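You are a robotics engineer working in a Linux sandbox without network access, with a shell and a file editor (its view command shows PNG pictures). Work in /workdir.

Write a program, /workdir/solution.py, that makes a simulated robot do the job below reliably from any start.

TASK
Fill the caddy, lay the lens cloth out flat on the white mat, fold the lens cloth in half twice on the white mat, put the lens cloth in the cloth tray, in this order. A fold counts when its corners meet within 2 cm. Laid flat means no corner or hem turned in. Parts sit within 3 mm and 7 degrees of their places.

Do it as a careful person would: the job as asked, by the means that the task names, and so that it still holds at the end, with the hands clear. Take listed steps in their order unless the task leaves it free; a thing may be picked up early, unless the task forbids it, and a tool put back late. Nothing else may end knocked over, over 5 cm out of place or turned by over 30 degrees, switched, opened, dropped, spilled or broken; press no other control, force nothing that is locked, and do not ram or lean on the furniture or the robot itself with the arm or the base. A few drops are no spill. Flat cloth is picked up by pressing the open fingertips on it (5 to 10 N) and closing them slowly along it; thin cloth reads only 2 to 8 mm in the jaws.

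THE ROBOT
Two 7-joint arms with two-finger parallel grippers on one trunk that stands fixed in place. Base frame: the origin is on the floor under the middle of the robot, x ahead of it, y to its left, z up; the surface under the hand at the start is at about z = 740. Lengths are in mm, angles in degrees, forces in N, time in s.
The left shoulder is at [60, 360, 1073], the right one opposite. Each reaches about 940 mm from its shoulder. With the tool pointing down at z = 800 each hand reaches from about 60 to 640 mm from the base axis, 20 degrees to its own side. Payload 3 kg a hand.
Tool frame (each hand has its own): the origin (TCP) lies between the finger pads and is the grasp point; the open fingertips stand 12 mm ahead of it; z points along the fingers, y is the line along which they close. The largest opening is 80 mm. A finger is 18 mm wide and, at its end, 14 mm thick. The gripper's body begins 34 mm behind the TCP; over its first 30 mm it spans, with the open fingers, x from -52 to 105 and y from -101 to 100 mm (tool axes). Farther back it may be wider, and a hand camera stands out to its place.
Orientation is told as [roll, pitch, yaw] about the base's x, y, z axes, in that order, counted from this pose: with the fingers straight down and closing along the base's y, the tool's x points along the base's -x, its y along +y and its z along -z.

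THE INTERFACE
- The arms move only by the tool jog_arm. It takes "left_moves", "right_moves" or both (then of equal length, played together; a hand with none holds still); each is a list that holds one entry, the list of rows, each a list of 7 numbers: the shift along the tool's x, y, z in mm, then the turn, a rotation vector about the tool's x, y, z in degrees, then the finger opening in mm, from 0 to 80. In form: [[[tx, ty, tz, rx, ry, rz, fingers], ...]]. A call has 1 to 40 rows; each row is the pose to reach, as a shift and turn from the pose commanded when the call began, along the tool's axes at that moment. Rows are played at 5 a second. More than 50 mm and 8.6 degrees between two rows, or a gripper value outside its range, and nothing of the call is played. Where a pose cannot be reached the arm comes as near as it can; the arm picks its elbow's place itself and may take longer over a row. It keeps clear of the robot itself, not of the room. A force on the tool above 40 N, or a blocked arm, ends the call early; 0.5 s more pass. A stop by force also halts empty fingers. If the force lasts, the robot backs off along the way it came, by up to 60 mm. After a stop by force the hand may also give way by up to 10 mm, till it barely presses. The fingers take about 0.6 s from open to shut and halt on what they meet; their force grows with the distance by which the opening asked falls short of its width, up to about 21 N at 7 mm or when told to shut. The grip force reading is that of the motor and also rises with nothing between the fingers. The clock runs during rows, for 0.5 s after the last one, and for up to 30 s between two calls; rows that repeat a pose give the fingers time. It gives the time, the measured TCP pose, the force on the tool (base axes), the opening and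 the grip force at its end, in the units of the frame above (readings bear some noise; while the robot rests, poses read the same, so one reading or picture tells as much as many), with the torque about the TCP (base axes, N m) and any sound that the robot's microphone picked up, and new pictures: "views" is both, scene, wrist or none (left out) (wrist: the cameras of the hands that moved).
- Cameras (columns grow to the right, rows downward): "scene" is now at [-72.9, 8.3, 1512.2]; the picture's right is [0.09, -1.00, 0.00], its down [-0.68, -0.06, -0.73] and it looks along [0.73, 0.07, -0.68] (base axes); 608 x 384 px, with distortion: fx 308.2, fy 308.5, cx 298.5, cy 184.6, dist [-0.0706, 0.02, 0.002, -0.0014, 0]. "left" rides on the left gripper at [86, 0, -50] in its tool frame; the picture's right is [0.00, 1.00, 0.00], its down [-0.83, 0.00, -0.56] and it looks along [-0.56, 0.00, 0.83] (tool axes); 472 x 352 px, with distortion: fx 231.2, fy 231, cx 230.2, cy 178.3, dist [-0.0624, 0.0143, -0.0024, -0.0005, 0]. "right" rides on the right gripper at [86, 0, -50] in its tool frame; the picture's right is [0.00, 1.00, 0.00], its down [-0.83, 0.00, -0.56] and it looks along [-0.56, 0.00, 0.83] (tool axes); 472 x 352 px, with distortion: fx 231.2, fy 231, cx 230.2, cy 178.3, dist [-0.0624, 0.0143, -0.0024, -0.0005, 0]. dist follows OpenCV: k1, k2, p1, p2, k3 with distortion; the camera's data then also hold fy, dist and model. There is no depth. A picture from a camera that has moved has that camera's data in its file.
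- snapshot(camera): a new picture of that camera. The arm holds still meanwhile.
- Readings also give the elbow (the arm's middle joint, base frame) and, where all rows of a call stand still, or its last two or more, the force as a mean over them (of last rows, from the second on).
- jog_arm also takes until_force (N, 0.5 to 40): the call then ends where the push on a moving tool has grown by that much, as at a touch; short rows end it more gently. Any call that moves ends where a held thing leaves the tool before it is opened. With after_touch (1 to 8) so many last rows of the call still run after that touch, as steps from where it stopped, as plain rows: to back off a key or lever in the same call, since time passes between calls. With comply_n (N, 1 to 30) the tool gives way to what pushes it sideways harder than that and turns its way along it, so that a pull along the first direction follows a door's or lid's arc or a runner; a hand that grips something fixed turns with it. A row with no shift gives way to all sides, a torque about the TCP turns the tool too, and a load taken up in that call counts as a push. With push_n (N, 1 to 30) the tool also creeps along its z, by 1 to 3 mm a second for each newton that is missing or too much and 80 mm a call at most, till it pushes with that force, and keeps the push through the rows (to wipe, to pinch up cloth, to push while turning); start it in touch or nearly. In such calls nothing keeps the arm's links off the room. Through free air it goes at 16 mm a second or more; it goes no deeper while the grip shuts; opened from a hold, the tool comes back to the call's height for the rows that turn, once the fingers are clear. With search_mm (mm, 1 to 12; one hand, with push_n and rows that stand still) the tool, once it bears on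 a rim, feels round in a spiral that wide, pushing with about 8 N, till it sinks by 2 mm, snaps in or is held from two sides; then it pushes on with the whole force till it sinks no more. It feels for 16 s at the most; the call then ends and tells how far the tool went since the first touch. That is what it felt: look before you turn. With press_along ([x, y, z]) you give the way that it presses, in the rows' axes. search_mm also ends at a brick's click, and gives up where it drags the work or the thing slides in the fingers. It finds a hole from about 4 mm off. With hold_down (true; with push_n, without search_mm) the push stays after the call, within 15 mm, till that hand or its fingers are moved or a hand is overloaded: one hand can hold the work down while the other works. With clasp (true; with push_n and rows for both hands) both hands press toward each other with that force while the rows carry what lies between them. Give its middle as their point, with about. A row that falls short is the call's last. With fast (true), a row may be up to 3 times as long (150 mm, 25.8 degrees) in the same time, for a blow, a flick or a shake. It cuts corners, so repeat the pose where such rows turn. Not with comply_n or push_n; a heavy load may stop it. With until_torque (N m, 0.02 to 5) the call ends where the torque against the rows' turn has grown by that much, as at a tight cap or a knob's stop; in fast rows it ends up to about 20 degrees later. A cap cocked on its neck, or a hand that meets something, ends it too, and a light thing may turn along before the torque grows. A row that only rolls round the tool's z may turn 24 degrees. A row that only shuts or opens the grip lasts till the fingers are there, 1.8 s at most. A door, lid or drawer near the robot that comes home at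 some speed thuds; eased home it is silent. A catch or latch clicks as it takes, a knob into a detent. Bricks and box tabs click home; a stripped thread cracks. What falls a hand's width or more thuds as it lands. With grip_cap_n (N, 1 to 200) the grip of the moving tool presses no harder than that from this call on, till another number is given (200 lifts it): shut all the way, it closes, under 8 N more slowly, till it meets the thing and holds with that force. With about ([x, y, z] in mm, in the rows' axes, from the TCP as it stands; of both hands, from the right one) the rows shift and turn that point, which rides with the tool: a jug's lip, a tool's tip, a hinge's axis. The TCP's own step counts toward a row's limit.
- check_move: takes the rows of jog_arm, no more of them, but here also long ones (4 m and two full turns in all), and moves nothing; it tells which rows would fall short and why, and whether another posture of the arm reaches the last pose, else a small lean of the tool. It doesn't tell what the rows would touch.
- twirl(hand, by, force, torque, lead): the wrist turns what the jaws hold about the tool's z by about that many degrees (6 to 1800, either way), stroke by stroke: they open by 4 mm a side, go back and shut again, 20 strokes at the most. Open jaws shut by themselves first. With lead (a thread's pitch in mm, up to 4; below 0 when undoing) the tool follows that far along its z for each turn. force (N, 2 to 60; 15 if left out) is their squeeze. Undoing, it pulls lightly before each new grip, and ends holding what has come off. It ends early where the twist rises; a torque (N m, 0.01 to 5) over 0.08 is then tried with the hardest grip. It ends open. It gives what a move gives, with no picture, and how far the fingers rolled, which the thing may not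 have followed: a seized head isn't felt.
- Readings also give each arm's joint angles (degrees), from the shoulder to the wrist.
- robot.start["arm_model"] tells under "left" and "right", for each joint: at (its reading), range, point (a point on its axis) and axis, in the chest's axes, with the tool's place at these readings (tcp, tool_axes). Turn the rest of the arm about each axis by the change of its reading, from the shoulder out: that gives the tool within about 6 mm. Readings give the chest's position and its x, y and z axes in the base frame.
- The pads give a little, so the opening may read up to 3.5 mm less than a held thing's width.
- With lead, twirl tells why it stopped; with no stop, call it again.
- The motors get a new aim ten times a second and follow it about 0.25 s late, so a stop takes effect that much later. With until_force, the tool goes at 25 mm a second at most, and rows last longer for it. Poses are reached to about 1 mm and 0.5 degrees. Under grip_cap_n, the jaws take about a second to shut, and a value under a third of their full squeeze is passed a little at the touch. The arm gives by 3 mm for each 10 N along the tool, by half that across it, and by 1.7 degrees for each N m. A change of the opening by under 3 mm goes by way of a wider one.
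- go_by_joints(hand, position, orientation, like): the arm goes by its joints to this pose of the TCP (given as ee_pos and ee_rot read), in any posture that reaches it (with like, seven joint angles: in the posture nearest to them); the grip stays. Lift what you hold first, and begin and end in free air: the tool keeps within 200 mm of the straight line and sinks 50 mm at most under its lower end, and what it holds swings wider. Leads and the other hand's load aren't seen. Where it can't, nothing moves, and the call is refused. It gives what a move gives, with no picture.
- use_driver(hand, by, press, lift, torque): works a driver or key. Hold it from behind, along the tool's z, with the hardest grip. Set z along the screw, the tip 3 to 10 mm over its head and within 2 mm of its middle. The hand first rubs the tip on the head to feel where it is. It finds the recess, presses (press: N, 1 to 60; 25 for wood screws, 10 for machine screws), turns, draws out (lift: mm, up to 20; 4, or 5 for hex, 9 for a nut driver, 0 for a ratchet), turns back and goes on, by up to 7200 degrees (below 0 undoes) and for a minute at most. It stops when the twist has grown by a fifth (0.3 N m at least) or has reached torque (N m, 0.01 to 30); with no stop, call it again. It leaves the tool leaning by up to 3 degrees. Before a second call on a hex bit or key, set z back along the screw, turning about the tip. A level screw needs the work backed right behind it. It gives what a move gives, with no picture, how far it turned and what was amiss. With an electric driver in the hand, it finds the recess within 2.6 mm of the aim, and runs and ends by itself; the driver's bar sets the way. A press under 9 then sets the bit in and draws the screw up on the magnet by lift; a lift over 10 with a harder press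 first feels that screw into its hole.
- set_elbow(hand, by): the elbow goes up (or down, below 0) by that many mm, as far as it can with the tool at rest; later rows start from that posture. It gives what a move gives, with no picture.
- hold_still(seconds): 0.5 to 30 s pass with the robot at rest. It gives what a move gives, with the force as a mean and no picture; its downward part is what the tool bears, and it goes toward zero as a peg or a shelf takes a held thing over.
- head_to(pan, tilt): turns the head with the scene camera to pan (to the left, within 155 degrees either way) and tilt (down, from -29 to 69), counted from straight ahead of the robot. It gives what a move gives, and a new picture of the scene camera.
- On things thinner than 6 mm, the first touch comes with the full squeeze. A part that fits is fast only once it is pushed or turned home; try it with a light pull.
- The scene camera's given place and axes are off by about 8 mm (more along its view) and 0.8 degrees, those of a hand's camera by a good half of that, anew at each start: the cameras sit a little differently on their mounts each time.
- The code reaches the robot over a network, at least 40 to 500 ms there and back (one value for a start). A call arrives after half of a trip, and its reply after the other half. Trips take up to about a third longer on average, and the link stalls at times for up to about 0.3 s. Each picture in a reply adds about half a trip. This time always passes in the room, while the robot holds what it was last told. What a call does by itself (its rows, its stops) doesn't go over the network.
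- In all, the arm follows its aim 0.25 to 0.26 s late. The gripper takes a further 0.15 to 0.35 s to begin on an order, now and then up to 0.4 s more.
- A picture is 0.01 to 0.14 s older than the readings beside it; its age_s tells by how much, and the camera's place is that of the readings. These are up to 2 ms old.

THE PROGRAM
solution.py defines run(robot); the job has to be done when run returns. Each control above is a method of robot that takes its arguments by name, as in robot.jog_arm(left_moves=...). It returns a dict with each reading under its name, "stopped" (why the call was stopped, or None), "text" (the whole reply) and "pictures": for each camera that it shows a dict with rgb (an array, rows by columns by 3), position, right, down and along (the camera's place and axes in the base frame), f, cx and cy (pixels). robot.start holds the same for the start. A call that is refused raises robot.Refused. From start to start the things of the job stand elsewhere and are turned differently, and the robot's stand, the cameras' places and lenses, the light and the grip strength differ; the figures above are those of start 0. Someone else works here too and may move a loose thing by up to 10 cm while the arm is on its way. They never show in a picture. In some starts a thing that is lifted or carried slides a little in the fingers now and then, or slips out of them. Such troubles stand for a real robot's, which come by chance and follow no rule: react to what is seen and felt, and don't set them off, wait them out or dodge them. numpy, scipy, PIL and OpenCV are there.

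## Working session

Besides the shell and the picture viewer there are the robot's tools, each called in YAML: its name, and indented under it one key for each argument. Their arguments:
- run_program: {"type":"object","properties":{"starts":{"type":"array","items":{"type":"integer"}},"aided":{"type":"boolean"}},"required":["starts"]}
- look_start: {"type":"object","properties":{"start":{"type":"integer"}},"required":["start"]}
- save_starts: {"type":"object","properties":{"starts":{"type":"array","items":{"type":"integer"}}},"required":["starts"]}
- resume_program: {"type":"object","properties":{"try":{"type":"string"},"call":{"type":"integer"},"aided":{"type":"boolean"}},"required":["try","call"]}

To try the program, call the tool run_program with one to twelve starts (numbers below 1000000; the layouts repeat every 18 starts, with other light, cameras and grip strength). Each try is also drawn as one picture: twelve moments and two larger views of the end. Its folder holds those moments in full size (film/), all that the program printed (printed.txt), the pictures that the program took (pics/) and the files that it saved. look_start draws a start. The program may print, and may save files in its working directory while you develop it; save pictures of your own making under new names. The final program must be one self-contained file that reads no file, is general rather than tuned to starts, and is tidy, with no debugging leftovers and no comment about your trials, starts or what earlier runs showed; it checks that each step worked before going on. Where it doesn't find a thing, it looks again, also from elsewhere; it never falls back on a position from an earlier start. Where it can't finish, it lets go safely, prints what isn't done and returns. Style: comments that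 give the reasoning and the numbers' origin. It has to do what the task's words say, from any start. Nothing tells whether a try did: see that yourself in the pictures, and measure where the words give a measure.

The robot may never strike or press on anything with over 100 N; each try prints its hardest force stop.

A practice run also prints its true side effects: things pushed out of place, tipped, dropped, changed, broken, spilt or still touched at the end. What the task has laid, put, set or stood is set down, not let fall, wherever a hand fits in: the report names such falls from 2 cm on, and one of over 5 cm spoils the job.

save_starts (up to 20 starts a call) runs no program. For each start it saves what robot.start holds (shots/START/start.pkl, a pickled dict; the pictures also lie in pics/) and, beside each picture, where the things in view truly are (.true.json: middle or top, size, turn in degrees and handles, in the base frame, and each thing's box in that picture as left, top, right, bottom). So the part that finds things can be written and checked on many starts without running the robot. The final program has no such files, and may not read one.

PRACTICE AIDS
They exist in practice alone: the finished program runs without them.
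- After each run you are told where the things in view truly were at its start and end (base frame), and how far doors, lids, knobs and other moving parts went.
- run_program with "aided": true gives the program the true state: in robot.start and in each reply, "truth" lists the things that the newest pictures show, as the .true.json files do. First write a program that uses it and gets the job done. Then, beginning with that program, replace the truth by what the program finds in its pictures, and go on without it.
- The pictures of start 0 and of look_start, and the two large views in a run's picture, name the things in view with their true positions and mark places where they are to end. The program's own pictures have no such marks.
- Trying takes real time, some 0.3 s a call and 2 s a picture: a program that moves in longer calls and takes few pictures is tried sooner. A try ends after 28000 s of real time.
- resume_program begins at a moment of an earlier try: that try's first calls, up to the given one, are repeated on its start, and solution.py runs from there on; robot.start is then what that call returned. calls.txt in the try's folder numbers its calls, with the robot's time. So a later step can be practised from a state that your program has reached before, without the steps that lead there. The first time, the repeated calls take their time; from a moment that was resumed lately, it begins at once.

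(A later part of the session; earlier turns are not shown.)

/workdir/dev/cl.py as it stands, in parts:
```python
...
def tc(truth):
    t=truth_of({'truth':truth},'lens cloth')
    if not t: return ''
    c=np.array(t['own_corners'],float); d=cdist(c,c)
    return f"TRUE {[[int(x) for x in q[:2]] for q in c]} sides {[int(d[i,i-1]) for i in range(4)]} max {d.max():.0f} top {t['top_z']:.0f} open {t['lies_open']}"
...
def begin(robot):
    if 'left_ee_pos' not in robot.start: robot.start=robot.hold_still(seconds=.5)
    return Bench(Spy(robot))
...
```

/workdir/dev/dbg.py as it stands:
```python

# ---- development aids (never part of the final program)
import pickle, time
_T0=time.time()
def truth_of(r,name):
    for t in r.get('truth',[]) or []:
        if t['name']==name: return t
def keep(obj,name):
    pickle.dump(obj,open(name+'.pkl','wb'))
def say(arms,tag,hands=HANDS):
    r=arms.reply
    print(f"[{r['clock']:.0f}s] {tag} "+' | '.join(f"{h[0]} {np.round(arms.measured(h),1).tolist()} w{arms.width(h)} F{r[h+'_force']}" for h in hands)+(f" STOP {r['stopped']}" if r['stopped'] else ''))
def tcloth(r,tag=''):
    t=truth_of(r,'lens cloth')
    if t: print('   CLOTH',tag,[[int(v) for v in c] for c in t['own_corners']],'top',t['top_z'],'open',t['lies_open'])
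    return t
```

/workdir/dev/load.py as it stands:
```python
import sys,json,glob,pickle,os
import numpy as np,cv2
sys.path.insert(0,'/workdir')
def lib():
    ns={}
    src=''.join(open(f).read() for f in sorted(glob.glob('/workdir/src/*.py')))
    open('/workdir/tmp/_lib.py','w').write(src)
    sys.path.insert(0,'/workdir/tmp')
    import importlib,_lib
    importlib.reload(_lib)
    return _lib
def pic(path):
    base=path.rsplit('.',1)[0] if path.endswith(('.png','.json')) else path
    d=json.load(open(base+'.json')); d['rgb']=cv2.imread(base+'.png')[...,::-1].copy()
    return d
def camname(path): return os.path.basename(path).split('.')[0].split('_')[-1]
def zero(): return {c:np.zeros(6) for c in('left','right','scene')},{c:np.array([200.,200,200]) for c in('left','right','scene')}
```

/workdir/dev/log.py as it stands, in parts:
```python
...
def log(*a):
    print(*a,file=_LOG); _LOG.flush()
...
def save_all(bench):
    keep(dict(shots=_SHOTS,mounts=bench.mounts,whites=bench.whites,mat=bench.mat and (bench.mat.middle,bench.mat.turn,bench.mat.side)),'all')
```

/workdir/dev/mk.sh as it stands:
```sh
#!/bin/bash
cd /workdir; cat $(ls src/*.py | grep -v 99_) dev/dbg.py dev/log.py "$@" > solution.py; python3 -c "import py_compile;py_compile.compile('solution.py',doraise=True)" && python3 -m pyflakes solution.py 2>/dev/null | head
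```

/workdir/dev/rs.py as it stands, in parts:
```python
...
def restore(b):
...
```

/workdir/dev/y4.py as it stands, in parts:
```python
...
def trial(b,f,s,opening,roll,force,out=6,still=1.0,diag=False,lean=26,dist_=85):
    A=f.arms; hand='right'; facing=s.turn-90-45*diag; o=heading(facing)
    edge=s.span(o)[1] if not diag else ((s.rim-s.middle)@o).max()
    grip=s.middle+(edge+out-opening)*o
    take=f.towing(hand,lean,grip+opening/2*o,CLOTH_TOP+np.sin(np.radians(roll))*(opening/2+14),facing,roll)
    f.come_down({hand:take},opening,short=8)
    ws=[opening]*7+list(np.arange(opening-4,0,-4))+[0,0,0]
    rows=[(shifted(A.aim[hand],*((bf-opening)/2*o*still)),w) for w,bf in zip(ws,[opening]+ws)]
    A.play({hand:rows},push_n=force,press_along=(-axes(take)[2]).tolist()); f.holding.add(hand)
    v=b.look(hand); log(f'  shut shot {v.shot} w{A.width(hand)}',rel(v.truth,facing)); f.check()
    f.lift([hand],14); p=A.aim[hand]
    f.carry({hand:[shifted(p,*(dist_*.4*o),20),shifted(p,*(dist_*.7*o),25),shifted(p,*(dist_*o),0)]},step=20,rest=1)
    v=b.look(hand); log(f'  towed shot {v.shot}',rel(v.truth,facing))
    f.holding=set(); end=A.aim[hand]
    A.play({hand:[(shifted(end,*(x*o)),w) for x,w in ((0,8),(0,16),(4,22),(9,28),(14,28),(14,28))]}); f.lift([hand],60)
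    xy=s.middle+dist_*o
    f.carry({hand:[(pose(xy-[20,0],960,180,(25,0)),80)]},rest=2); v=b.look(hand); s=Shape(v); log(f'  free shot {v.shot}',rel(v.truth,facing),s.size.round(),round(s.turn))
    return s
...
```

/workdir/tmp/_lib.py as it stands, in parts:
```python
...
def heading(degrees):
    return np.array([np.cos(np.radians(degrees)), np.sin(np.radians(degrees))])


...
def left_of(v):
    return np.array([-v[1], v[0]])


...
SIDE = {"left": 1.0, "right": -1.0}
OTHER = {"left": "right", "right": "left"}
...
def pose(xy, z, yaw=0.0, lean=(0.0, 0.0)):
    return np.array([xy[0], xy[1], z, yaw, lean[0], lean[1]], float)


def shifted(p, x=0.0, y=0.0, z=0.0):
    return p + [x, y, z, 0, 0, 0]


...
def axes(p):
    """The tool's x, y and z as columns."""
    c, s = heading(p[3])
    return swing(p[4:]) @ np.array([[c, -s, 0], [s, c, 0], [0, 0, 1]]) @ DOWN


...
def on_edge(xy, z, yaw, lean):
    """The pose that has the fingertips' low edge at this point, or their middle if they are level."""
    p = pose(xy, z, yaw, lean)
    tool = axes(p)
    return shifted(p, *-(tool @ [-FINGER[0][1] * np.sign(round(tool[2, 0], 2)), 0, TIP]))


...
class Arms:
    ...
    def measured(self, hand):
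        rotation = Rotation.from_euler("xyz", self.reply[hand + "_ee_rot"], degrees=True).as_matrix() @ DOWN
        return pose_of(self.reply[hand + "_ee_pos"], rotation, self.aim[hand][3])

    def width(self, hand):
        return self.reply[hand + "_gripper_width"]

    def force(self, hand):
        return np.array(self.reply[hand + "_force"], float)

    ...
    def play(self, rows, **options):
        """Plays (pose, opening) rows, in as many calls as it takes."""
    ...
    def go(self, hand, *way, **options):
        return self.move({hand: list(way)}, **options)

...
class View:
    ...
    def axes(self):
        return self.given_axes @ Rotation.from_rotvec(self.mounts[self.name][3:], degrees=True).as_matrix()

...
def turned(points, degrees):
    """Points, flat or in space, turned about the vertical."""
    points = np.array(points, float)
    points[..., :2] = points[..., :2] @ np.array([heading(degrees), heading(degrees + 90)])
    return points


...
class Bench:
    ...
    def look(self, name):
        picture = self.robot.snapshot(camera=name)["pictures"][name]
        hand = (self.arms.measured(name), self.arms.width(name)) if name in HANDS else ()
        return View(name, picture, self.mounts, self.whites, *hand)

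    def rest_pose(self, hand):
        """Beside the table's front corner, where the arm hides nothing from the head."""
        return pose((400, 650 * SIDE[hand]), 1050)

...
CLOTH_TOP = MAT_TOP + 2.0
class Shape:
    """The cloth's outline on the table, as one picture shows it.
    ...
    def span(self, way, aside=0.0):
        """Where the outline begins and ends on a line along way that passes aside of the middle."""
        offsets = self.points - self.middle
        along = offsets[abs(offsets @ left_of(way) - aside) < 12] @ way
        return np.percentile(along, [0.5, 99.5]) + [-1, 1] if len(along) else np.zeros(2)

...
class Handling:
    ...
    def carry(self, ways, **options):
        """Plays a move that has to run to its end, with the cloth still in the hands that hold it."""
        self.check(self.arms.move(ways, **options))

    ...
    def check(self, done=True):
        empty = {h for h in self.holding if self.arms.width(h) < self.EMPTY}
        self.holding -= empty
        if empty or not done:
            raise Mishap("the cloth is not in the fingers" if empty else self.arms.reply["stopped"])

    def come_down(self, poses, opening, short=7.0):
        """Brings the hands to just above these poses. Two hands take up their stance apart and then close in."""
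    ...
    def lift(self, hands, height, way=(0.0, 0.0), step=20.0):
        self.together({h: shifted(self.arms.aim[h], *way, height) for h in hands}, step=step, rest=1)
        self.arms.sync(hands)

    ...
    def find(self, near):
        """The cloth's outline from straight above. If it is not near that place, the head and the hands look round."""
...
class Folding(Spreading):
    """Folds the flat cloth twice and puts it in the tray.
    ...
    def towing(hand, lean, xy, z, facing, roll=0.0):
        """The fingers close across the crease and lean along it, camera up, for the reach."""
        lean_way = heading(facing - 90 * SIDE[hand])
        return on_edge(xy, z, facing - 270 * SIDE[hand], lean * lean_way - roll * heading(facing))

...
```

```bash
cd /workdir; ls runs | tail -14 | tr '\n' ' '; for r in 049 050 051 052 053 054 055 056 057; do echo "== $r"; grep -v "SEE\|> \|off " runs/${r}_start16/log.txt | sed 's/, /,/g' | cut -c1-130 | head -18; done; nproc; free -g | head -2
```

```text
044_start16 045_start16 046_start16 047_start16 048_start16 049_start16 050_start16 051_start16 052_start16 053_start16 054_start16 055_start16 056_start16 057_start16 == 049
[0s c1] shot 0 left own [[714,142,743],[710,133,743],[723,140,745],[724,147,744]] top 765.0 open 0.28
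[651.0,7.0]
[455s c3] shot 1 left own [[714,142,743],[710,133,743],[723,140,745],[724,147,744]] top 765.0 open 0.28
shovel [653.9,45.3,756.3,180.3,0.5,1.9] 2.5
[466s c8] shot 2 right own [[711,149,743],[711,135,742],[721,145,745],[720,156,743]] top 772.0 open 0.24
[470s c11] shot 3 right own [[703,100,780],[690,81,775],[724,96,800],[712,101,771]] top 918.0 open 0.1
[470s c12] shot 4 left own [[703,100,779],[690,81,775],[724,97,800],[712,101,771]] top 918.0 open 0.1
[474s c14] shot 5 right own [[932,-45,799],[882,-81,784],[943,-52,828],[942,-48,795]] top 925.0 open 0.1
[480s c16] shot 6 right own [[908,-158,745],[841,-166,745],[932,-184,745],[928,-159,745]] top 790.0 open 0.23
[486s c20] shot 7 right own [[909,-166,745],[842,-175,745],[935,-191,746],[930,-167,745]] top 781.0 open 0.24
tray [485.8,20]
== 050
[0s c1] shot 0 left own [[714,142,743],[710,133,743],[723,140,745],[724,147,744]] top 765.0 open 0.28
[659.0,7.0]
shovel [663.4,45.9,759.2,179.9,28.2,1.8] 3.3
[463s c5] shot 1 right own [[708,152,743],[710,134,743],[721,143,746],[717,158,743]] top 771.0 open 0.24
[468s c8] shot 2 right own [[710,69,743],[722,59,743],[738,62,745],[720,75,744]] top 794.0 open 0.24
[471s c10] shot 3 right own [[793,-18,743],[804,-29,743],[821,-27,745],[803,-12,744]] top 817.0 open 0.23
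[474s c12] shot 4 right own [[859,-116,761],[866,-122,745],[886,-128,751],[872,-114,764]] top 780.0 open 0.24
[477s c14] shot 5 right own [[859,-116,761],[867,-122,745],[886,-128,751],[872,-114,764]] top 773.0 open 0.27
[480s c17] shot 6 right own [[859,-116,761],[867,-122,745],[886,-128,751],[872,-114,764]] top 773.0 open 0.27
tray [480.4,17]
== 051
base hang along [2,-28,19,8] across [0,3,-2,-2] z [783,786,795,783] max 48 top 922.0 at [709. 222.]
base laid along [0,-9,1,7] across [2,6,-2,-6] z [743,743,745,744] max 20 top 776.0 at [716. 142.]
[429s c5] shot 0 left own [[715,142,743],[710,133,743],[719,143,745],[722,149,744]] top 776.0 open 0.24
tilt hang along [2,-16,8,6] across [-5,5,1,0] z [783,782,793,783] max 26 top 917.0 at [715. 228.]
tilt laid along [1,-10,2,7] across [-2,2,0,0] z [744,743,746,745] max 17 top 774.0 at [718. 144.]
[440s c11] shot 1 left own [[720,145,744],[715,134,743],[717,146,746],[718,151,745]] top 774.0 open 0.24
long hang along [3,-25,13,10] across [0,5,-3,-1] z [771,776,784,774] max 40 top 910.0 at [715. 262.]
long laid along [6,-12,-1,6] across [1,1,0,-2] z [743,743,745,744] max 18 top 773.0 at [721. 142.]
[450s c17] shot 2 left own [[720,148,743],[720,130,743],[721,141,745],[723,148,744]] top 773.0 open 0.25
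base+3 hang along [1,-16,7,7] across [-5,4,3,-2] z [778,785,788,780] max 24 top 920.0 at [714. 223.]
base+3 laid along [6,-11,1,5] across [-2,6,-1,-4] z [743,743,745,743] max 19 top 772.0 at [718. 144.]
[460s c23] shot 3 left own [[720,150,743],[712,133,743],[719,145,745],[722,149,743]] top 772.0 open 0.24
tilt+3 hang along [5,-22,8,10] across [-8,6,4,0] z [782,783,792,783] max 33 top 918.0 at [716. 224.]
tilt+3 laid along [4,-11,2,6] across [-7,7,1,-2] z [744,742,745,744] max 21 top 773.0 at [716. 145.]
[470s c29] shot 4 left own [[723,149,744],[709,134,742],[715,147,745],[718,151,744]] top 773.0 open 0.24
long+3 hang along [7,-22,8,8] across [-8,6,2,0] z [774,774,784,775] max 33 top 910.0 at [716. 266.]
long+3 laid along [3,-10,1,5] across [-6,2,4,0] z [745,743,746,745] max 16 top 773.0 at [722. 143.]
[481s c35] shot 5 left own [[728,146,745],[719,133,743],[718,144,746],[721,148,745]] top 773.0 open 0.23
== 052
before lift shot 3 along [2,-9,-2,10] across [4,8,-8,-4] z [744,742,746,744] max 23 top 773.0 at [718. 142.]
tow at [737.6,-38.7,779.9] shot 4 along [-3,1,-5,8] across [3,15,-13,-5] z [743,743,745,744] max 29 top 797.0 at [762.  69.]
tow at [815.1,-129.7,803.7] shot 5 along [-3,2,-7,8] across [3,17,-16,-5] z [743,743,744,743] max 34 top 821.0 at [842. -33.]
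tow at [852.7,-251.5,770.1] shot 6 along [-3,5,-9,8] across [4,18,-16,-6] z [745,745,747,745] max 36 top 785.0 at [ 890. -143.]
before lift shot 7 along [-4,4,-9,8] across [4,17,-15,-6] z [745,745,747,745] max 35 top 768.0 at [ 889. -143.]
[ 848. -208.] -8.184305531010935
== 053
tow at [779.0,-82.3,797.3] shot 3 along [1,-2,-12,12] across [9,14,-23,0] z [743,743,743,743] max 39 top 815.0 at [799.  20.]
tow at [852.0,-251.1,772.3] shot 4 along [5,4,-19,11] across [10,16,-20,-5] z [745,745,745,745] max 43 top 792.0 at [ 902. -149.]
turn 7 shot 5 along [5,4,-19,10] across [10,15,-21,-5] z [745,745,745,745] max 43 top 791.0 at [ 901. -149.]
turn 13 shot 6 along [4,3,-18,10] across [10,16,-21,-4] z [745,745,745,745] max 43 top 791.0 at [ 899. -150.]
turn 19 shot 7 along [4,3,-17,11] across [10,16,-22,-4] z [745,745,745,745] max 43 top 791.0 at [ 896. -149.]
turn 25 shot 8 along [2,0,-14,12] across [10,16,-22,-3] z [745,745,745,745] max 41 top 792.0 at [ 888. -146.]
turn 19 shot 9 along [2,0,-14,11] across [10,16,-22,-4] z [745,745,745,745] max 40 top 792.0 at [ 886. -145.]
turn 13 shot 10 along [2,0,-14,11] across [10,16,-22,-3] z [745,745,745,745] max 40 top 792.0 at [ 887. -145.]
== 054
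start shot 3 grip [662.  49.] facing -90 back [96,83,83,103] side [54,49,70,64] mid [-37.  -4.] max 26
tow shot 4 grip [727.  -9.] facing -53 back [86,90,69,92] side [56,46,77,68] mid [-34.  -4.] max 37
tow shot 5 grip [800. -67.] facing -43 back [82,85,65,88] side [55,46,76,67] mid [-33.  -4.] max 36
tow shot 6 grip [ 859. -144.] facing -52 back [76,80,58,82] side [56,47,77,69] mid [-32.  -3.] max 38
tow shot 7 grip [ 854. -250.] facing -90 back [91,95,74,100] side [56,47,81,69] mid [-37.  -3.] max 40
[ 848. -208.] -11.952494380502898
== 055
back(bot,in,in,top) [-12,-2,2,-4] side [-9,-5,5,4] max 20
{'opening': 30,'roll': 1,'force': 12}
  shut shot 2 w2.5 back(bot,in,in,top) [-13,-2,2,-21] side [-9,-4,4,8] max 23
  towed shot 3 back(bot,in,in,top) [-13,-2,2,-21] side [-5,-4,4,8] max 24
  free shot 4 back(bot,in,in,top) [-14,-1,1,-20] side [-5,-4,4,9] max 23 [150. 156.] 0
{'opening': 40,'roll': 15,'force': 6}
  shut shot 5 w2.1 back(bot,in,in,top) [-19,-2,2,-21] side [-3,-4,4,9] max 24
  towed shot 6 back(bot,in,in,top) [-15,-2,2,-20] side [-2,-4,4,9] max 23
  free shot 7 back(bot,in,in,top) [-15,-2,2,-19] side [-2,-4,4,9] max 22 [148. 157.] 2
{'opening': 24,'roll': 6,'force': 8}
  shut shot 8 w1.9 back(bot,in,in,top) [-13,0,0,-23] side [0,-2,2,9] max 26
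  towed shot 9 back(bot,in,in,top) [-13,0,0,-21] side [-1,-2,2,10] max 25
  free shot 10 back(bot,in,in,top) [-13,0,0,-21] side [-1,-2,2,10] max 25 [150. 153.] 2
{'opening': 46,'roll': 1,'force': 16}
  shut shot 11 w5.7 back(bot,in,in,top) [-15,1,-1,-21] side [-2,-2,2,12] max 26
  towed shot 12 back(bot,in,in,top) [-12,1,-1,-23] side [0,-3,3,13] max 29
  free shot 13 back(bot,in,in,top) [-12,2,-2,-23] side [0,-3,3,13] max 29 [150. 151.] 6
== 056
[418s c9] !! jog_arm stopped: stopped in row 12 (left hand): the held thing left the tool; the commanded pose is now the measured 
== 057
fwd(c1,c0,c3,c2) [-12,2,-2,-10] side [1,-3,3,-9] z [745,743,743,743] max 14
start 4 w 2.7 fwd(c1,c0,c3,c2) [-15,-1,1,-2] side [12,-8,8,13] z [783,763,744,743] max 42
tow 5 w 2.7 fwd(c1,c0,c3,c2) [-23,-3,3,-33] side [19,-2,2,-21] z [801,775,744,743] max 71
tow 6 w 2.7 fwd(c1,c0,c3,c2) [-24,-1,1,-79] side [18,1,-1,-9] z [802,774,743,743] max 85
tow 7 w 2.7 fwd(c1,c0,c3,c2) [-35,-4,4,-150] side [25,11,-11,-5] z [829,793,750,743] max 155
tow 8 w 2.7 fwd(c1,c0,c3,c2) [-25,0,0,-155] side [17,4,-4,-27] z [829,798,751,743] max 167
tow 9 w 2.7 fwd(c1,c0,c3,c2) [1,16,-16,-151] side [9,-8,8,-33] z [794,772,748,763] max 169
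[ 848. -208.] 13.262184671160256
2
               total        used        free      shared  buff/cache   available
Mem:               3           0           3           0           0           3
```

```bash
cd /workdir; cat > dev/y7.py <<'EOF'
def rel(truth,facing):
    c=np.array(truth_of({'truth':truth},'lens cloth')['own_corners'],float); l=turned(c[:,:2]-c[[0,3],:2].mean(0),-facing)
    o=[1,0,3,2]
    return f"fwd {(l[o,0]).round().astype(int).tolist()} side {l[o,1].round().astype(int).tolist()} z {(c[o,2]-742).astype(int).tolist()} max {cdist(c,c).max():.0f}"
def share(A,hand,facing,w):
    F=A.force(hand); T=np.array(A.reply[hand+'_torque'])*1000; o=np.r_[heading(facing),0]
    return f"Fz {F[2]:.1f} Fo {F@o:.1f} arm {np.cross(o,[0,0,1])@T/max(F[2],1):.0f} of {w/2+7:.0f} z {A.measured(hand)[2]:.1f}"
def trial(b,f,s,opening=46,r0=4,r1=8,force=16,out=6,aside=0,lean=26,far=70,probe=False):
    A=f.arms; hand='right'; facing=s.turn-90; o=heading(facing)
    grip=s.middle+(s.span(o,aside)[1]+out-opening)*o+aside*left_of(o)
    def at(w,wb=None):
        wb=w if wb is None else wb
        return f.towing(hand,lean,grip+wb/2*o,CLOTH_TOP,facing,np.interp(wb,(10,opening),(r1,r0)))
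    take=at(opening); f.come_down({hand:take},opening,short=8); off=A.aim[hand]-take
    pa=(-axes(take)[2]).tolist()
    if probe:
        for r in (1,2.5,4,6):
            p=f.towing(hand,lean,grip+opening/2*o,CLOTH_TOP,facing,r); p[2]=A.aim[hand][2]
            A.play({hand:[(p,opening)]*9},push_n=force,press_along=pa); log('   roll',r,share(A,hand,facing,opening))
        f.come_down({hand:take},opening,short=8); off=A.aim[hand]-take
    ws=[opening]*7+list(np.arange(opening-4,0,-4))+[0,0,0]
    A.play({hand:[(at(w,bf)+off,w) for w,bf in zip(ws,[opening]+ws)]},push_n=force,press_along=pa); f.holding.add(hand)
    v=b.look(hand); log(f'  shut shot {v.shot} w{A.width(hand)}',rel(v.truth,facing),share(A,hand,facing,0)); f.check()
    f.lift([hand],14); p=A.aim[hand]; d=heading(facing+np.degrees(np.arctan2(aside,50)))
    f.carry({hand:[shifted(p,*(far*.4*d),20),shifted(p,*(far*.7*d),20),shifted(p,*(far*d),0)]},step=20,rest=1)
    v=b.look(hand); log(f'  towed shot {v.shot} w{A.width(hand)}',rel(v.truth,facing))
    f.holding=set(); end=A.aim[hand]
    A.play({hand:[(shifted(end,*(x*o)),w) for x,w in ((0,8),(0,16),(4,22),(9,28),(14,28),(20,28),(26,28),(26,28))]}); f.lift([hand],60)
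    xy=s.middle+far*d
    f.carry({hand:[(pose(xy-[20,0],960,180,(25,0)),80)]},rest=2); v=b.look(hand); s=Shape(v); log(f'  free shot {v.shot}',rel(v.truth,facing),s.size.round(),round(s.turn))
    return s
VARS=[dict(probe=True),dict(aside=30),dict(opening=36,r0=5,r1=9)]
def run(robot):
    b=begin(robot); A=b.arms; restore(b)
    try:
        f=Folding(b); s=f.find(np.array([650,80.])); log(rel(_SHOTS[-1]['truth'],-90))
        A.go('left',b.rest_pose('left'))
        for k in VARS:
            log(k); s=trial(b,f,s,**k)
            if s.size.max()>185: break
    except (Trouble,Mishap) as e: print('TROUBLE',e); b.look('right')
    finally: save_all(b); print(round(time.time()-_T0))
EOF
dev/mk.sh dev/cl.py dev/rs.py dev/y7.py; sed -n '193,199p' runs/057_start16/calls.txt | cut -c1-120
```

```text
193 435.8 s jog_arm
194 441.8 s jog_arm
195 443.5 s jog_arm
196 443.6 s snapshot
197 447.3 s jog_arm
198 447.5 s snapshot
199 454.0 s jog_arm
```

resume_program:
  try: "057_start16"
  call: 196
  aided: true

```text
start 16: the program ran to its end; ended at 471 s after 12 calls; force stops 1, the hardest at 40 N; side effects: clean cloth is still touched; picture: runs/058_start16/film.png
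truly, at the start (base frame, mm): air blower middle [692.0, 411.0, 794.0], turned -64.0 degrees; fluid bottle middle [668.0, 549.0, 782.0], turned -121.0 degrees; swab tube middle [655.0, 301.0, 780.0], turned 85.0 degrees; dust brush middle [741.0, 160.0, 775.0], turned 176.0 degrees; tissue pack middle [695.0, 341.0, 770.0], turned -177.0 degrees; lens cloth middle [609.0, -225.0, 757.0], its own corners [[692.0, -250.0, 741.0], [596.0, -316.0, 752.0], [563.0, -292.0, 741.0], [581.0, -95.0, 764.0]], 33% lying open; white mat top [740.0, 100.0, 742.0], turned -90.0 degrees; clean tray top [851.0, -208.0, 744.0], turned -90.0 degrees; caddy middle [810.0, 415.0, 752.0], turned -90.0 degrees
truly, at the end (base frame, mm): air blower middle [810.0, 508.0, 802.0], turned -64.0 degrees; fluid bottle middle [809.0, 453.0, 790.0], turned -121.0 degrees; swab tube middle [809.0, 406.0, 788.0], turned 85.0 degrees; dust brush middle [810.0, 363.0, 781.0], turned 175.0 degrees; tissue pack middle [809.0, 321.0, 778.0], turned 180.0 degrees; lens cloth middle [676.0, 104.0, 746.0], its own corners [[723.0, 25.0, 745.0], [729.0, 38.0, 749.0], [722.0, 36.0, 743.0], [735.0, 29.0, 743.0]], 26% lying open; white mat top [740.0, 100.0, 742.0], turned -90.0 degrees; clean tray top [851.0, -208.0, 744.0], turned -90.0 degrees; cloth tray middle [851.0, -208.0, 750.0], turned -90.0 degrees; caddy middle [809.0, 415.0, 752.0], turned -90.0 degrees; leaflet middle [1092.0, 103.0, 873.0], turned -94.0 degrees
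TROUBLE stopped in row 11 (right hand): the force on the tool passed its limit at 40 N (the readings are from after the stop); the commanded pose is now the measured one
134
```

```bash
cd /workdir; cat runs/058_start16/log.txt | cut -c1-200; python3 dev/shots.py tmp/a.png 2 1.3 058_start16:1,2
```

```text
[446s c4] SEE shot 1 a0.236 at [677, 107] t-10 [139, 147] blunt 34 hems 0  TRUE [[728, 24], [731, 38], [721, 36], [733, 29]] sides [7, 14, 10, 13] max 14 top 771 open 0.26
fwd [-12, 2, -2, -10] side [1, -3, 3, -9] z [3, 1, 1, 1] max 14
{'probe': True}
   roll 1 Fz 16.3 Fo 3.3 arm -20 of 30 z 758.5
   roll 2.5 Fz 16.9 Fo -0.8 arm -5 of 30 z 758.4
   roll 4 Fz 15.6 Fo -5.4 arm 26 of 30 z 758.6
   roll 6 Fz 17.0 Fo -4.3 arm 29 of 30 z 760.3
[470s c11] !! jog_arm stopped: stopped in row 11 (right hand): the force on the tool passed its limit at 40 N (the readings are from after the stop); the commanded pose is now the measured one
```

View /workdir/tmp/a.png

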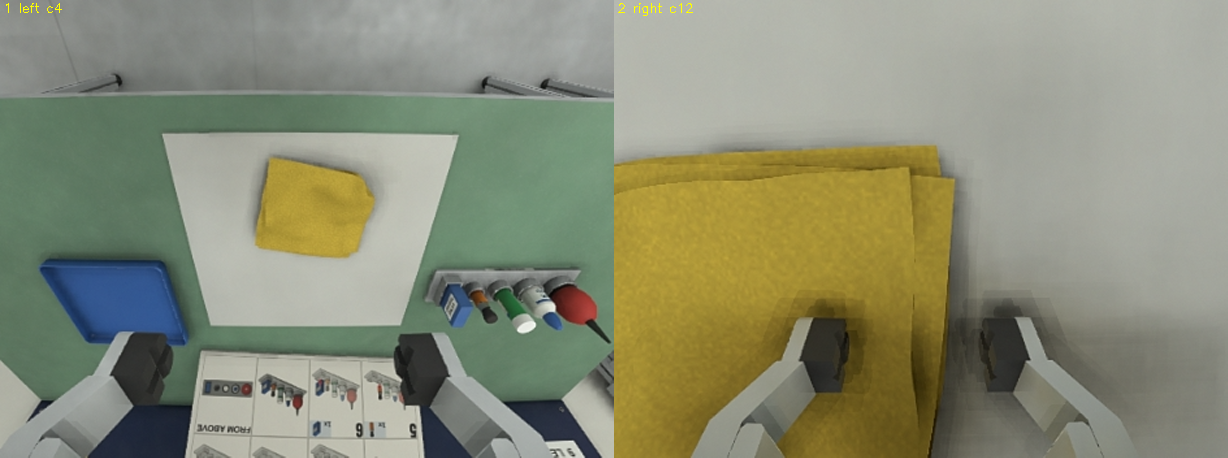

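```bash
cd /workdir; python3 - <<'EOF'
s=open('dev/y7.py').read()
s=s.replace("opening=46,r0=4,r1=8,","opening=46,step=3.2,").replace("np.interp(wb,(10,opening),(r1,r0))","np.degrees(step/(max(wb,10)+14))")
s=s.replace("VARS=[dict(probe=True),dict(aside=30),dict(opening=36,r0=5,r1=9)]","VARS=[dict(),dict(aside=30),dict(opening=36)]")
open('dev/y7.py','w').write(s)
EOF
dev/mk.sh dev/cl.py dev/rs.py dev/y7.py
```

```text
(no output)
```

resume_program:
  try: "057_start16"
  call: 196
  aided: true

```text
start 16: the program ran to its end; ended at 492 s after 25 calls; force stops 0; side effects: none; picture: runs/059_start16/film.png
truly, at the start (base frame, mm): air blower middle [692.0, 411.0, 794.0], turned -64.0 degrees; fluid bottle middle [668.0, 549.0, 782.0], turned -121.0 degrees; swab tube middle [655.0, 301.0, 780.0], turned 85.0 degrees; dust brush middle [741.0, 160.0, 775.0], turned 176.0 degrees; tissue pack middle [695.0, 341.0, 770.0], turned -177.0 degrees; lens cloth middle [609.0, -225.0, 757.0], its own corners [[692.0, -250.0, 741.0], [596.0, -316.0, 752.0], [563.0, -292.0, 741.0], [581.0, -95.0, 764.0]], 33% lying open; white mat top [740.0, 100.0, 742.0], turned -90.0 degrees; clean tray top [851.0, -208.0, 744.0], turned -90.0 degrees; caddy middle [810.0, 415.0, 752.0], turned -90.0 degrees
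truly, at the end (base frame, mm): air blower middle [810.0, 508.0, 802.0], turned -64.0 degrees; fluid bottle middle [809.0, 453.0, 790.0], turned -121.0 degrees; swab tube middle [809.0, 406.0, 788.0], turned 85.0 degrees; dust brush middle [810.0, 363.0, 781.0], turned 175.0 degrees; tissue pack middle [809.0, 321.0, 778.0], turned 180.0 degrees; lens cloth middle [677.0, 20.0, 751.0], its own corners [[737.0, -69.0, 743.0], [737.0, -68.0, 743.0], [737.0, 28.0, 743.0], [710.0, -30.0, 743.0]], 31% lying open; white mat top [740.0, 100.0, 742.0], turned -90.0 degrees; clean tray top [851.0, -208.0, 744.0], turned -90.0 degrees; cloth tray middle [851.0, -208.0, 750.0], turned -90.0 degrees; leaflet middle [1092.0, 103.0, 873.0], turned -94.0 degrees
105
```

```bash
cd /workdir; cat runs/059_start16/log.txt | cut -c1-200; python3 dev/shots.py tmp/a.png 3 1 059_start16:2,3,4,5,6,7
```

```text
[446s c4] SEE shot 1 a0.236 at [677, 107] t-10 [138, 146] blunt 33 hems 0  TRUE [[728, 24], [731, 38], [721, 36], [733, 29]] sides [7, 14, 10, 13] max 14 top 771 open 0.26
fwd [-12, 2, -2, -10] side [1, -3, 3, -9] z [3, 1, 1, 1] max 14
{}
  shut shot 2 w2.5 fwd [-18, -14, 14, 12] side [-8, -1, 1, 8] z [53, 31, 14, 1] max 62 Fz 20.1 Fo 10.4 arm 14 of 7 z 759.4
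  towed shot 3 w2.5 fwd [-13, -9, 9, -46] side [-10, -2, 2, 26] z [61, 38, 1, 1] max 78
  free shot 4 fwd [-4, 5, -5, -62] side [9, -1, 1, 23] z [14, 1, 4, 1] max 70 [143. 167.] -9
{'aside': 30}
  shut shot 5 w2.4 fwd [-15, -2, 2, -42] side [5, -4, 4, 28] z [8, 1, 0, 1] max 51 Fz 18.7 Fo 8.3 arm 9 of 7 z 759.0
  towed shot 6 w2.3 fwd [7, 17, -17, -79] side [18, 11, -11, 6] z [13, 1, 1, 1] max 97
  free shot 7 fwd [16, 17, -17, -79] side [16, 16, -16, 1] z [1, 1, 1, 1] max 97 [143. 186.] 5
```

View /workdir/tmp/a.png

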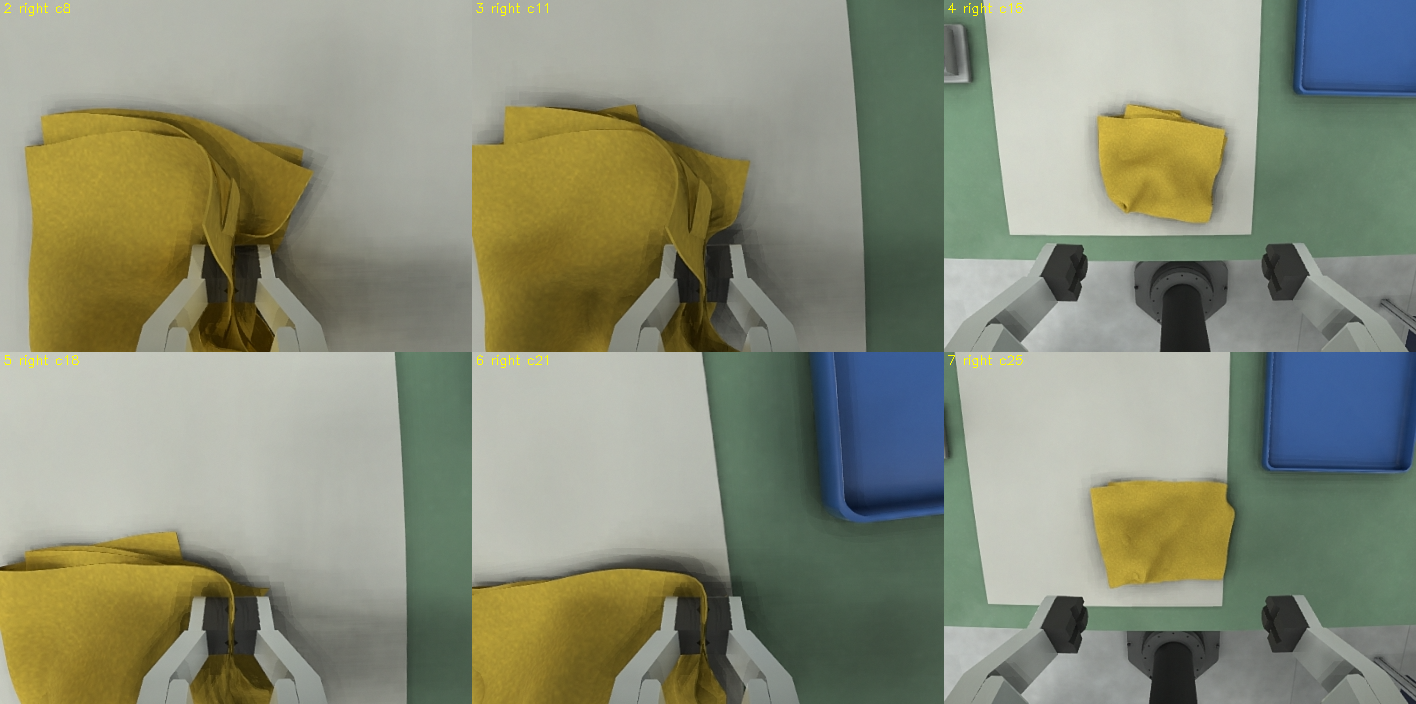

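```bash
cd /workdir; cat > dev/y8.py <<'EOF'
def rel(truth,facing):
    c=np.array(truth_of({'truth':truth},'lens cloth')['own_corners'],float); l=turned(c[:,:2]-c[[0,3],:2].mean(0),-facing)
    o=[1,0,3,2]
    return f"fwd {(l[o,0]).round().astype(int).tolist()} side {l[o,1].round().astype(int).tolist()} z {(c[o,2]-742).astype(int).tolist()} max {cdist(c,c).max():.0f}"
def trial(b,f,s,hand,quad,opening=46,step=3.0,force=12,out=4,lean=0,far=45,high=30):
    A=f.arms; facing=s.turn+quad; o=heading(facing)
    along=(s.rim-s.middle)@o; tip=s.rim[along>along.max()-6].mean(0); tip=tip+o*(along.max()-(tip-s.middle)@o)
    grip=tip+(out-opening)*o; log('  tip',tip.round(),round(along.max()))
    yaw=facing+90; yaw=min((yaw+k*180 for k in range(-2,3)),key=lambda y:abs(y+30*SIDE[hand]))
    def at(w): return on_edge(grip+w/2*o,CLOTH_TOP,yaw,-np.degrees(step/(max(w,10)+14))*o)
    take=at(opening); f.come_down({hand:take},opening,short=12); off=A.aim[hand]-take
    v=b.look(hand)
    ws=[opening]*8+list(np.arange(opening-4,0,-4))+[0,0,0]
    A.play({hand:[(at(bf)+off,w) for w,bf in zip(ws,[opening]+ws)]},push_n=force); f.holding.add(hand)
    v=b.look(hand); log(f'  shut shot {v.shot} w{A.width(hand)}',rel(v.truth,facing)); f.check()
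    f.lift([hand],14); p=A.aim[hand]; far+=30
    f.carry({hand:[shifted(p,*(far*.6*o),high),shifted(p,*(far*o),0)]},step=20,rest=1)
    v=b.look(hand); log(f'  towed shot {v.shot} w{A.width(hand)}',rel(v.truth,facing))
    f.holding=set(); end=A.aim[hand]
    A.play({hand:[(shifted(end,*(x*o)),w) for x,w in ((0,8),(0,16),(4,22),(9,28),(14,28),(20,28),(26,28),(26,28))]}); f.lift([hand],60)
    xy=s.middle+(far-20)*o
    f.carry({hand:[(pose(xy-[50,0],960,0),80)]},rest=2); v=b.look(hand); s=Shape(v); log(f'  free shot {v.shot}',rel(v.truth,facing),s.size.round(),round(s.turn))
    return s
VARS=[dict(far=25),dict(opening=60,far=15)]
def run(robot):
    b=begin(robot); A=b.arms; restore(b)
    try:
        f=Folding(b); s=f.find(np.array([650,80.])); t=truth_of({'truth':_SHOTS[-1]['truth']},'lens cloth')
        hand,quad=('left',135) if t['own_corners'][0][1]<s.middle[1] else ('right',-135)
        log(rel(_SHOTS[-1]['truth'],s.turn+quad))
        A.go(OTHER[hand],b.rest_pose(OTHER[hand]))
        for k in VARS:
            log(k); s=trial(b,f,s,hand,quad,**k)
            if s.size.max()>185: break
    except (Trouble,Mishap) as e: print('TROUBLE',e); b.look(hand)
    finally: save_all(b); print(round(time.time()-_T0))
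EOF
dev/mk.sh dev/cl.py dev/rs.py dev/y8.py
```

```text
(no output)
```

resume_program:
  try: "057_start16"
  call: 196
  aided: true

```text
start 16: the program ran to its end; ended at 489 s after 27 calls; force stops 0; side effects: none; picture: runs/060_start16/film.png
truly, at the start (base frame, mm): air blower middle [692.0, 411.0, 794.0], turned -64.0 degrees; fluid bottle middle [668.0, 549.0, 782.0], turned -121.0 degrees; swab tube middle [655.0, 301.0, 780.0], turned 85.0 degrees; dust brush middle [741.0, 160.0, 775.0], turned 176.0 degrees; tissue pack middle [695.0, 341.0, 770.0], turned -177.0 degrees; lens cloth middle [609.0, -225.0, 757.0], its own corners [[692.0, -250.0, 741.0], [596.0, -316.0, 752.0], [563.0, -292.0, 741.0], [581.0, -95.0, 764.0]], 33% lying open; white mat top [740.0, 100.0, 742.0], turned -90.0 degrees; clean tray top [851.0, -208.0, 744.0], turned -90.0 degrees; caddy middle [810.0, 415.0, 752.0], turned -90.0 degrees
truly, at the end (base frame, mm): air blower middle [810.0, 508.0, 802.0], turned -64.0 degrees; fluid bottle middle [809.0, 453.0, 790.0], turned -121.0 degrees; swab tube middle [809.0, 406.0, 788.0], turned 85.0 degrees; dust brush middle [810.0, 363.0, 781.0], turned 175.0 degrees; tissue pack middle [809.0, 321.0, 778.0], turned 180.0 degrees; lens cloth middle [628.0, 175.0, 746.0], its own corners [[665.0, 101.0, 745.0], [669.0, 120.0, 747.0], [689.0, 105.0, 743.0], [695.0, 97.0, 744.0]], 29% lying open; white mat top [740.0, 100.0, 742.0], turned -90.0 degrees; clean tray top [851.0, -208.0, 744.0], turned -90.0 degrees; caddy middle [809.0, 415.0, 752.0], turned -90.0 degrees
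133
```

```bash
cd /workdir; cat runs/060_start16/log.txt | cut -c1-200; python3 dev/shots.py tmp/a.png 4 0.8 060_start16:2,3,4,5,6,7,8,9
```

```text
[446s c4] SEE shot 1 a0.236 at [677, 108] t-11 [139, 147] blunt 33 hems 0  TRUE [[728, 24], [731, 38], [721, 36], [733, 29]] sides [7, 14, 10, 13] max 14 top 771 open 0.26
fwd [9, -1, 1, 13] side [-7, 3, -3, 2] z [3, 1, 1, 1] max 14
{'far': 25}
  tip [635. 173.] 77
  shut shot 3 w3.1 fwd [13, 1, -1, 13] side [-7, 4, -4, -8] z [6, 1, 1, 1] max 17
  towed shot 4 w2.7 fwd [16, 4, -4, 8] side [-11, 6, -6, -14] z [7, 1, 1, 1] max 22
  free shot 5 fwd [17, 6, -6, 6] side [-13, 8, -8, -15] z [7, 1, 1, 1] max 24 [147. 154.] -12
{'opening': 60, 'far': 15}
  tip [598. 217.] 86
  shut shot 7 w3.1 fwd [20, 7, -7, 5] side [-8, 8, -8, -9] z [5, 2, 1, 1] max 26
  towed shot 8 w3.6 fwd [21, 10, -10, -2] side [-4, 10, -10, -9] z [6, 2, 2, 1] max 32
  free shot 9 fwd [24, 10, -10, 0] side [-2, 12, -12, -11] z [5, 3, 2, 1] max 35 [162. 155.] -2
```

View /workdir/tmp/a.png

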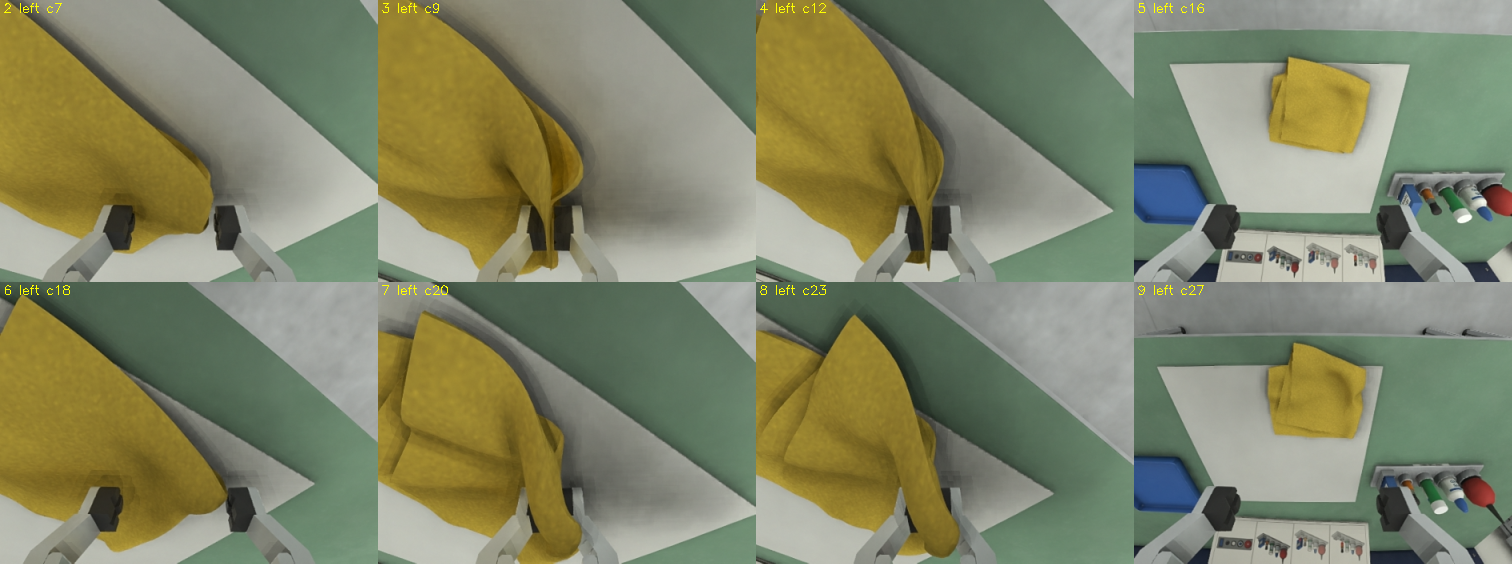

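```bash
cd /workdir; python3 - <<'EOF'
s=open('dev/y8.py').read()
s=s.replace("""    along=(s.rim-s.middle)@o; tip=s.rim[along>along.max()-6].mean(0); tip=tip+o*(along.max()-(tip-s.middle)@o)
    grip=tip+(out-opening)*o; log('  tip',tip.round(),round(along.max()))
""","""    tip=s.middle+s.span(o,aside)[1]*o+aside*left_of(o)
    grip=tip+(out-opening)*o
""").replace("high=30)","high=20,aside=0)")
s=s.replace("('left',135) if t['own_corners'][0][1]<s.middle[1] else ('right',-135)","'left',180")
s=s.replace("VARS=[dict(far=25),dict(opening=60,far=15)]","VARS=[dict(opening=50,far=10),dict(opening=36,far=5),dict(opening=64,far=5)]")
open('dev/y9.py','w').write(s)
EOF
dev/mk.sh dev/cl.py dev/rs.py dev/y9.py
```

```text
(no output)
```

resume_program:
  try: "057_start16"
  call: 196
  aided: true

```text
start 16: the program ran to its end; ended at 499 s after 27 calls; force stops 0; side effects: none; picture: runs/061_start16/film.png
truly, at the start (base frame, mm): air blower middle [692.0, 411.0, 794.0], turned -64.0 degrees; fluid bottle middle [668.0, 549.0, 782.0], turned -121.0 degrees; swab tube middle [655.0, 301.0, 780.0], turned 85.0 degrees; dust brush middle [741.0, 160.0, 775.0], turned 176.0 degrees; tissue pack middle [695.0, 341.0, 770.0], turned -177.0 degrees; lens cloth middle [609.0, -225.0, 757.0], its own corners [[692.0, -250.0, 741.0], [596.0, -316.0, 752.0], [563.0, -292.0, 741.0], [581.0, -95.0, 764.0]], 33% lying open; white mat top [740.0, 100.0, 742.0], turned -90.0 degrees; clean tray top [851.0, -208.0, 744.0], turned -90.0 degrees; caddy middle [810.0, 415.0, 752.0], turned -90.0 degrees
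truly, at the end (base frame, mm): air blower middle [810.0, 508.0, 802.0], turned -64.0 degrees; fluid bottle middle [809.0, 453.0, 790.0], turned -121.0 degrees; swab tube middle [809.0, 406.0, 788.0], turned 85.0 degrees; dust brush middle [810.0, 363.0, 781.0], turned 175.0 degrees; tissue pack middle [809.0, 321.0, 778.0], turned 180.0 degrees; lens cloth middle [636.0, 110.0, 750.0], its own corners [[661.0, 30.0, 743.0], [638.0, 44.0, 757.0], [717.0, 47.0, 743.0], [703.0, 33.0, 743.0]], 29% lying open; white mat top [740.0, 100.0, 742.0], turned -90.0 degrees; clean tray top [851.0, -208.0, 744.0], turned -90.0 degrees; caddy middle [809.0, 415.0, 752.0], turned -90.0 degrees
133
```

```bash
cd /workdir; cat runs/061_start16/log.txt | cut -c1-200; python3 dev/shots.py tmp/a.png 4 0.8 061_start16:2,3,4,5,6,7,8,9
```

```text
[446s c4] SEE shot 1 a0.235 at [677, 107] t-11 [138, 147] blunt 33 hems 0  TRUE [[728, 24], [731, 38], [721, 36], [733, 29]] sides [7, 14, 10, 13] max 14 top 771 open 0.26
fwd [2, 2, -2, 11] side [-11, 3, -3, -8] z [3, 1, 1, 1] max 14
{'opening': 50, 'far': 10}
  shut shot 3 w8.1 fwd [9, 2, -2, 11] side [-11, 2, -2, -8] z [3, 1, 1, 1] max 15
  towed shot 4 w7.0 fwd [13, 9, -9, -6] side [-15, 3, -3, -9] z [13, 4, 1, 1] max 28
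  free shot 5 fwd [17, 9, -9, -15] side [-13, 2, -2, -12] z [15, 1, 1, 1] max 35 [148. 142.] -14
{'opening': 36, 'far': 5}
  shut shot 7 w10.5 fwd [11, 10, -10, -17] side [-13, 2, -2, -17] z [17, 1, 1, 1] max 33
  towed shot 8 w9.9 fwd [32, 17, -17, -27] side [-7, 5, -5, -22] z [18, 1, 1, 1] max 63
  free shot 9 fwd [46, 20, -20, -30] side [-1, 7, -7, -24] z [15, 1, 1, 1] max 80 [185. 139.] -17
```

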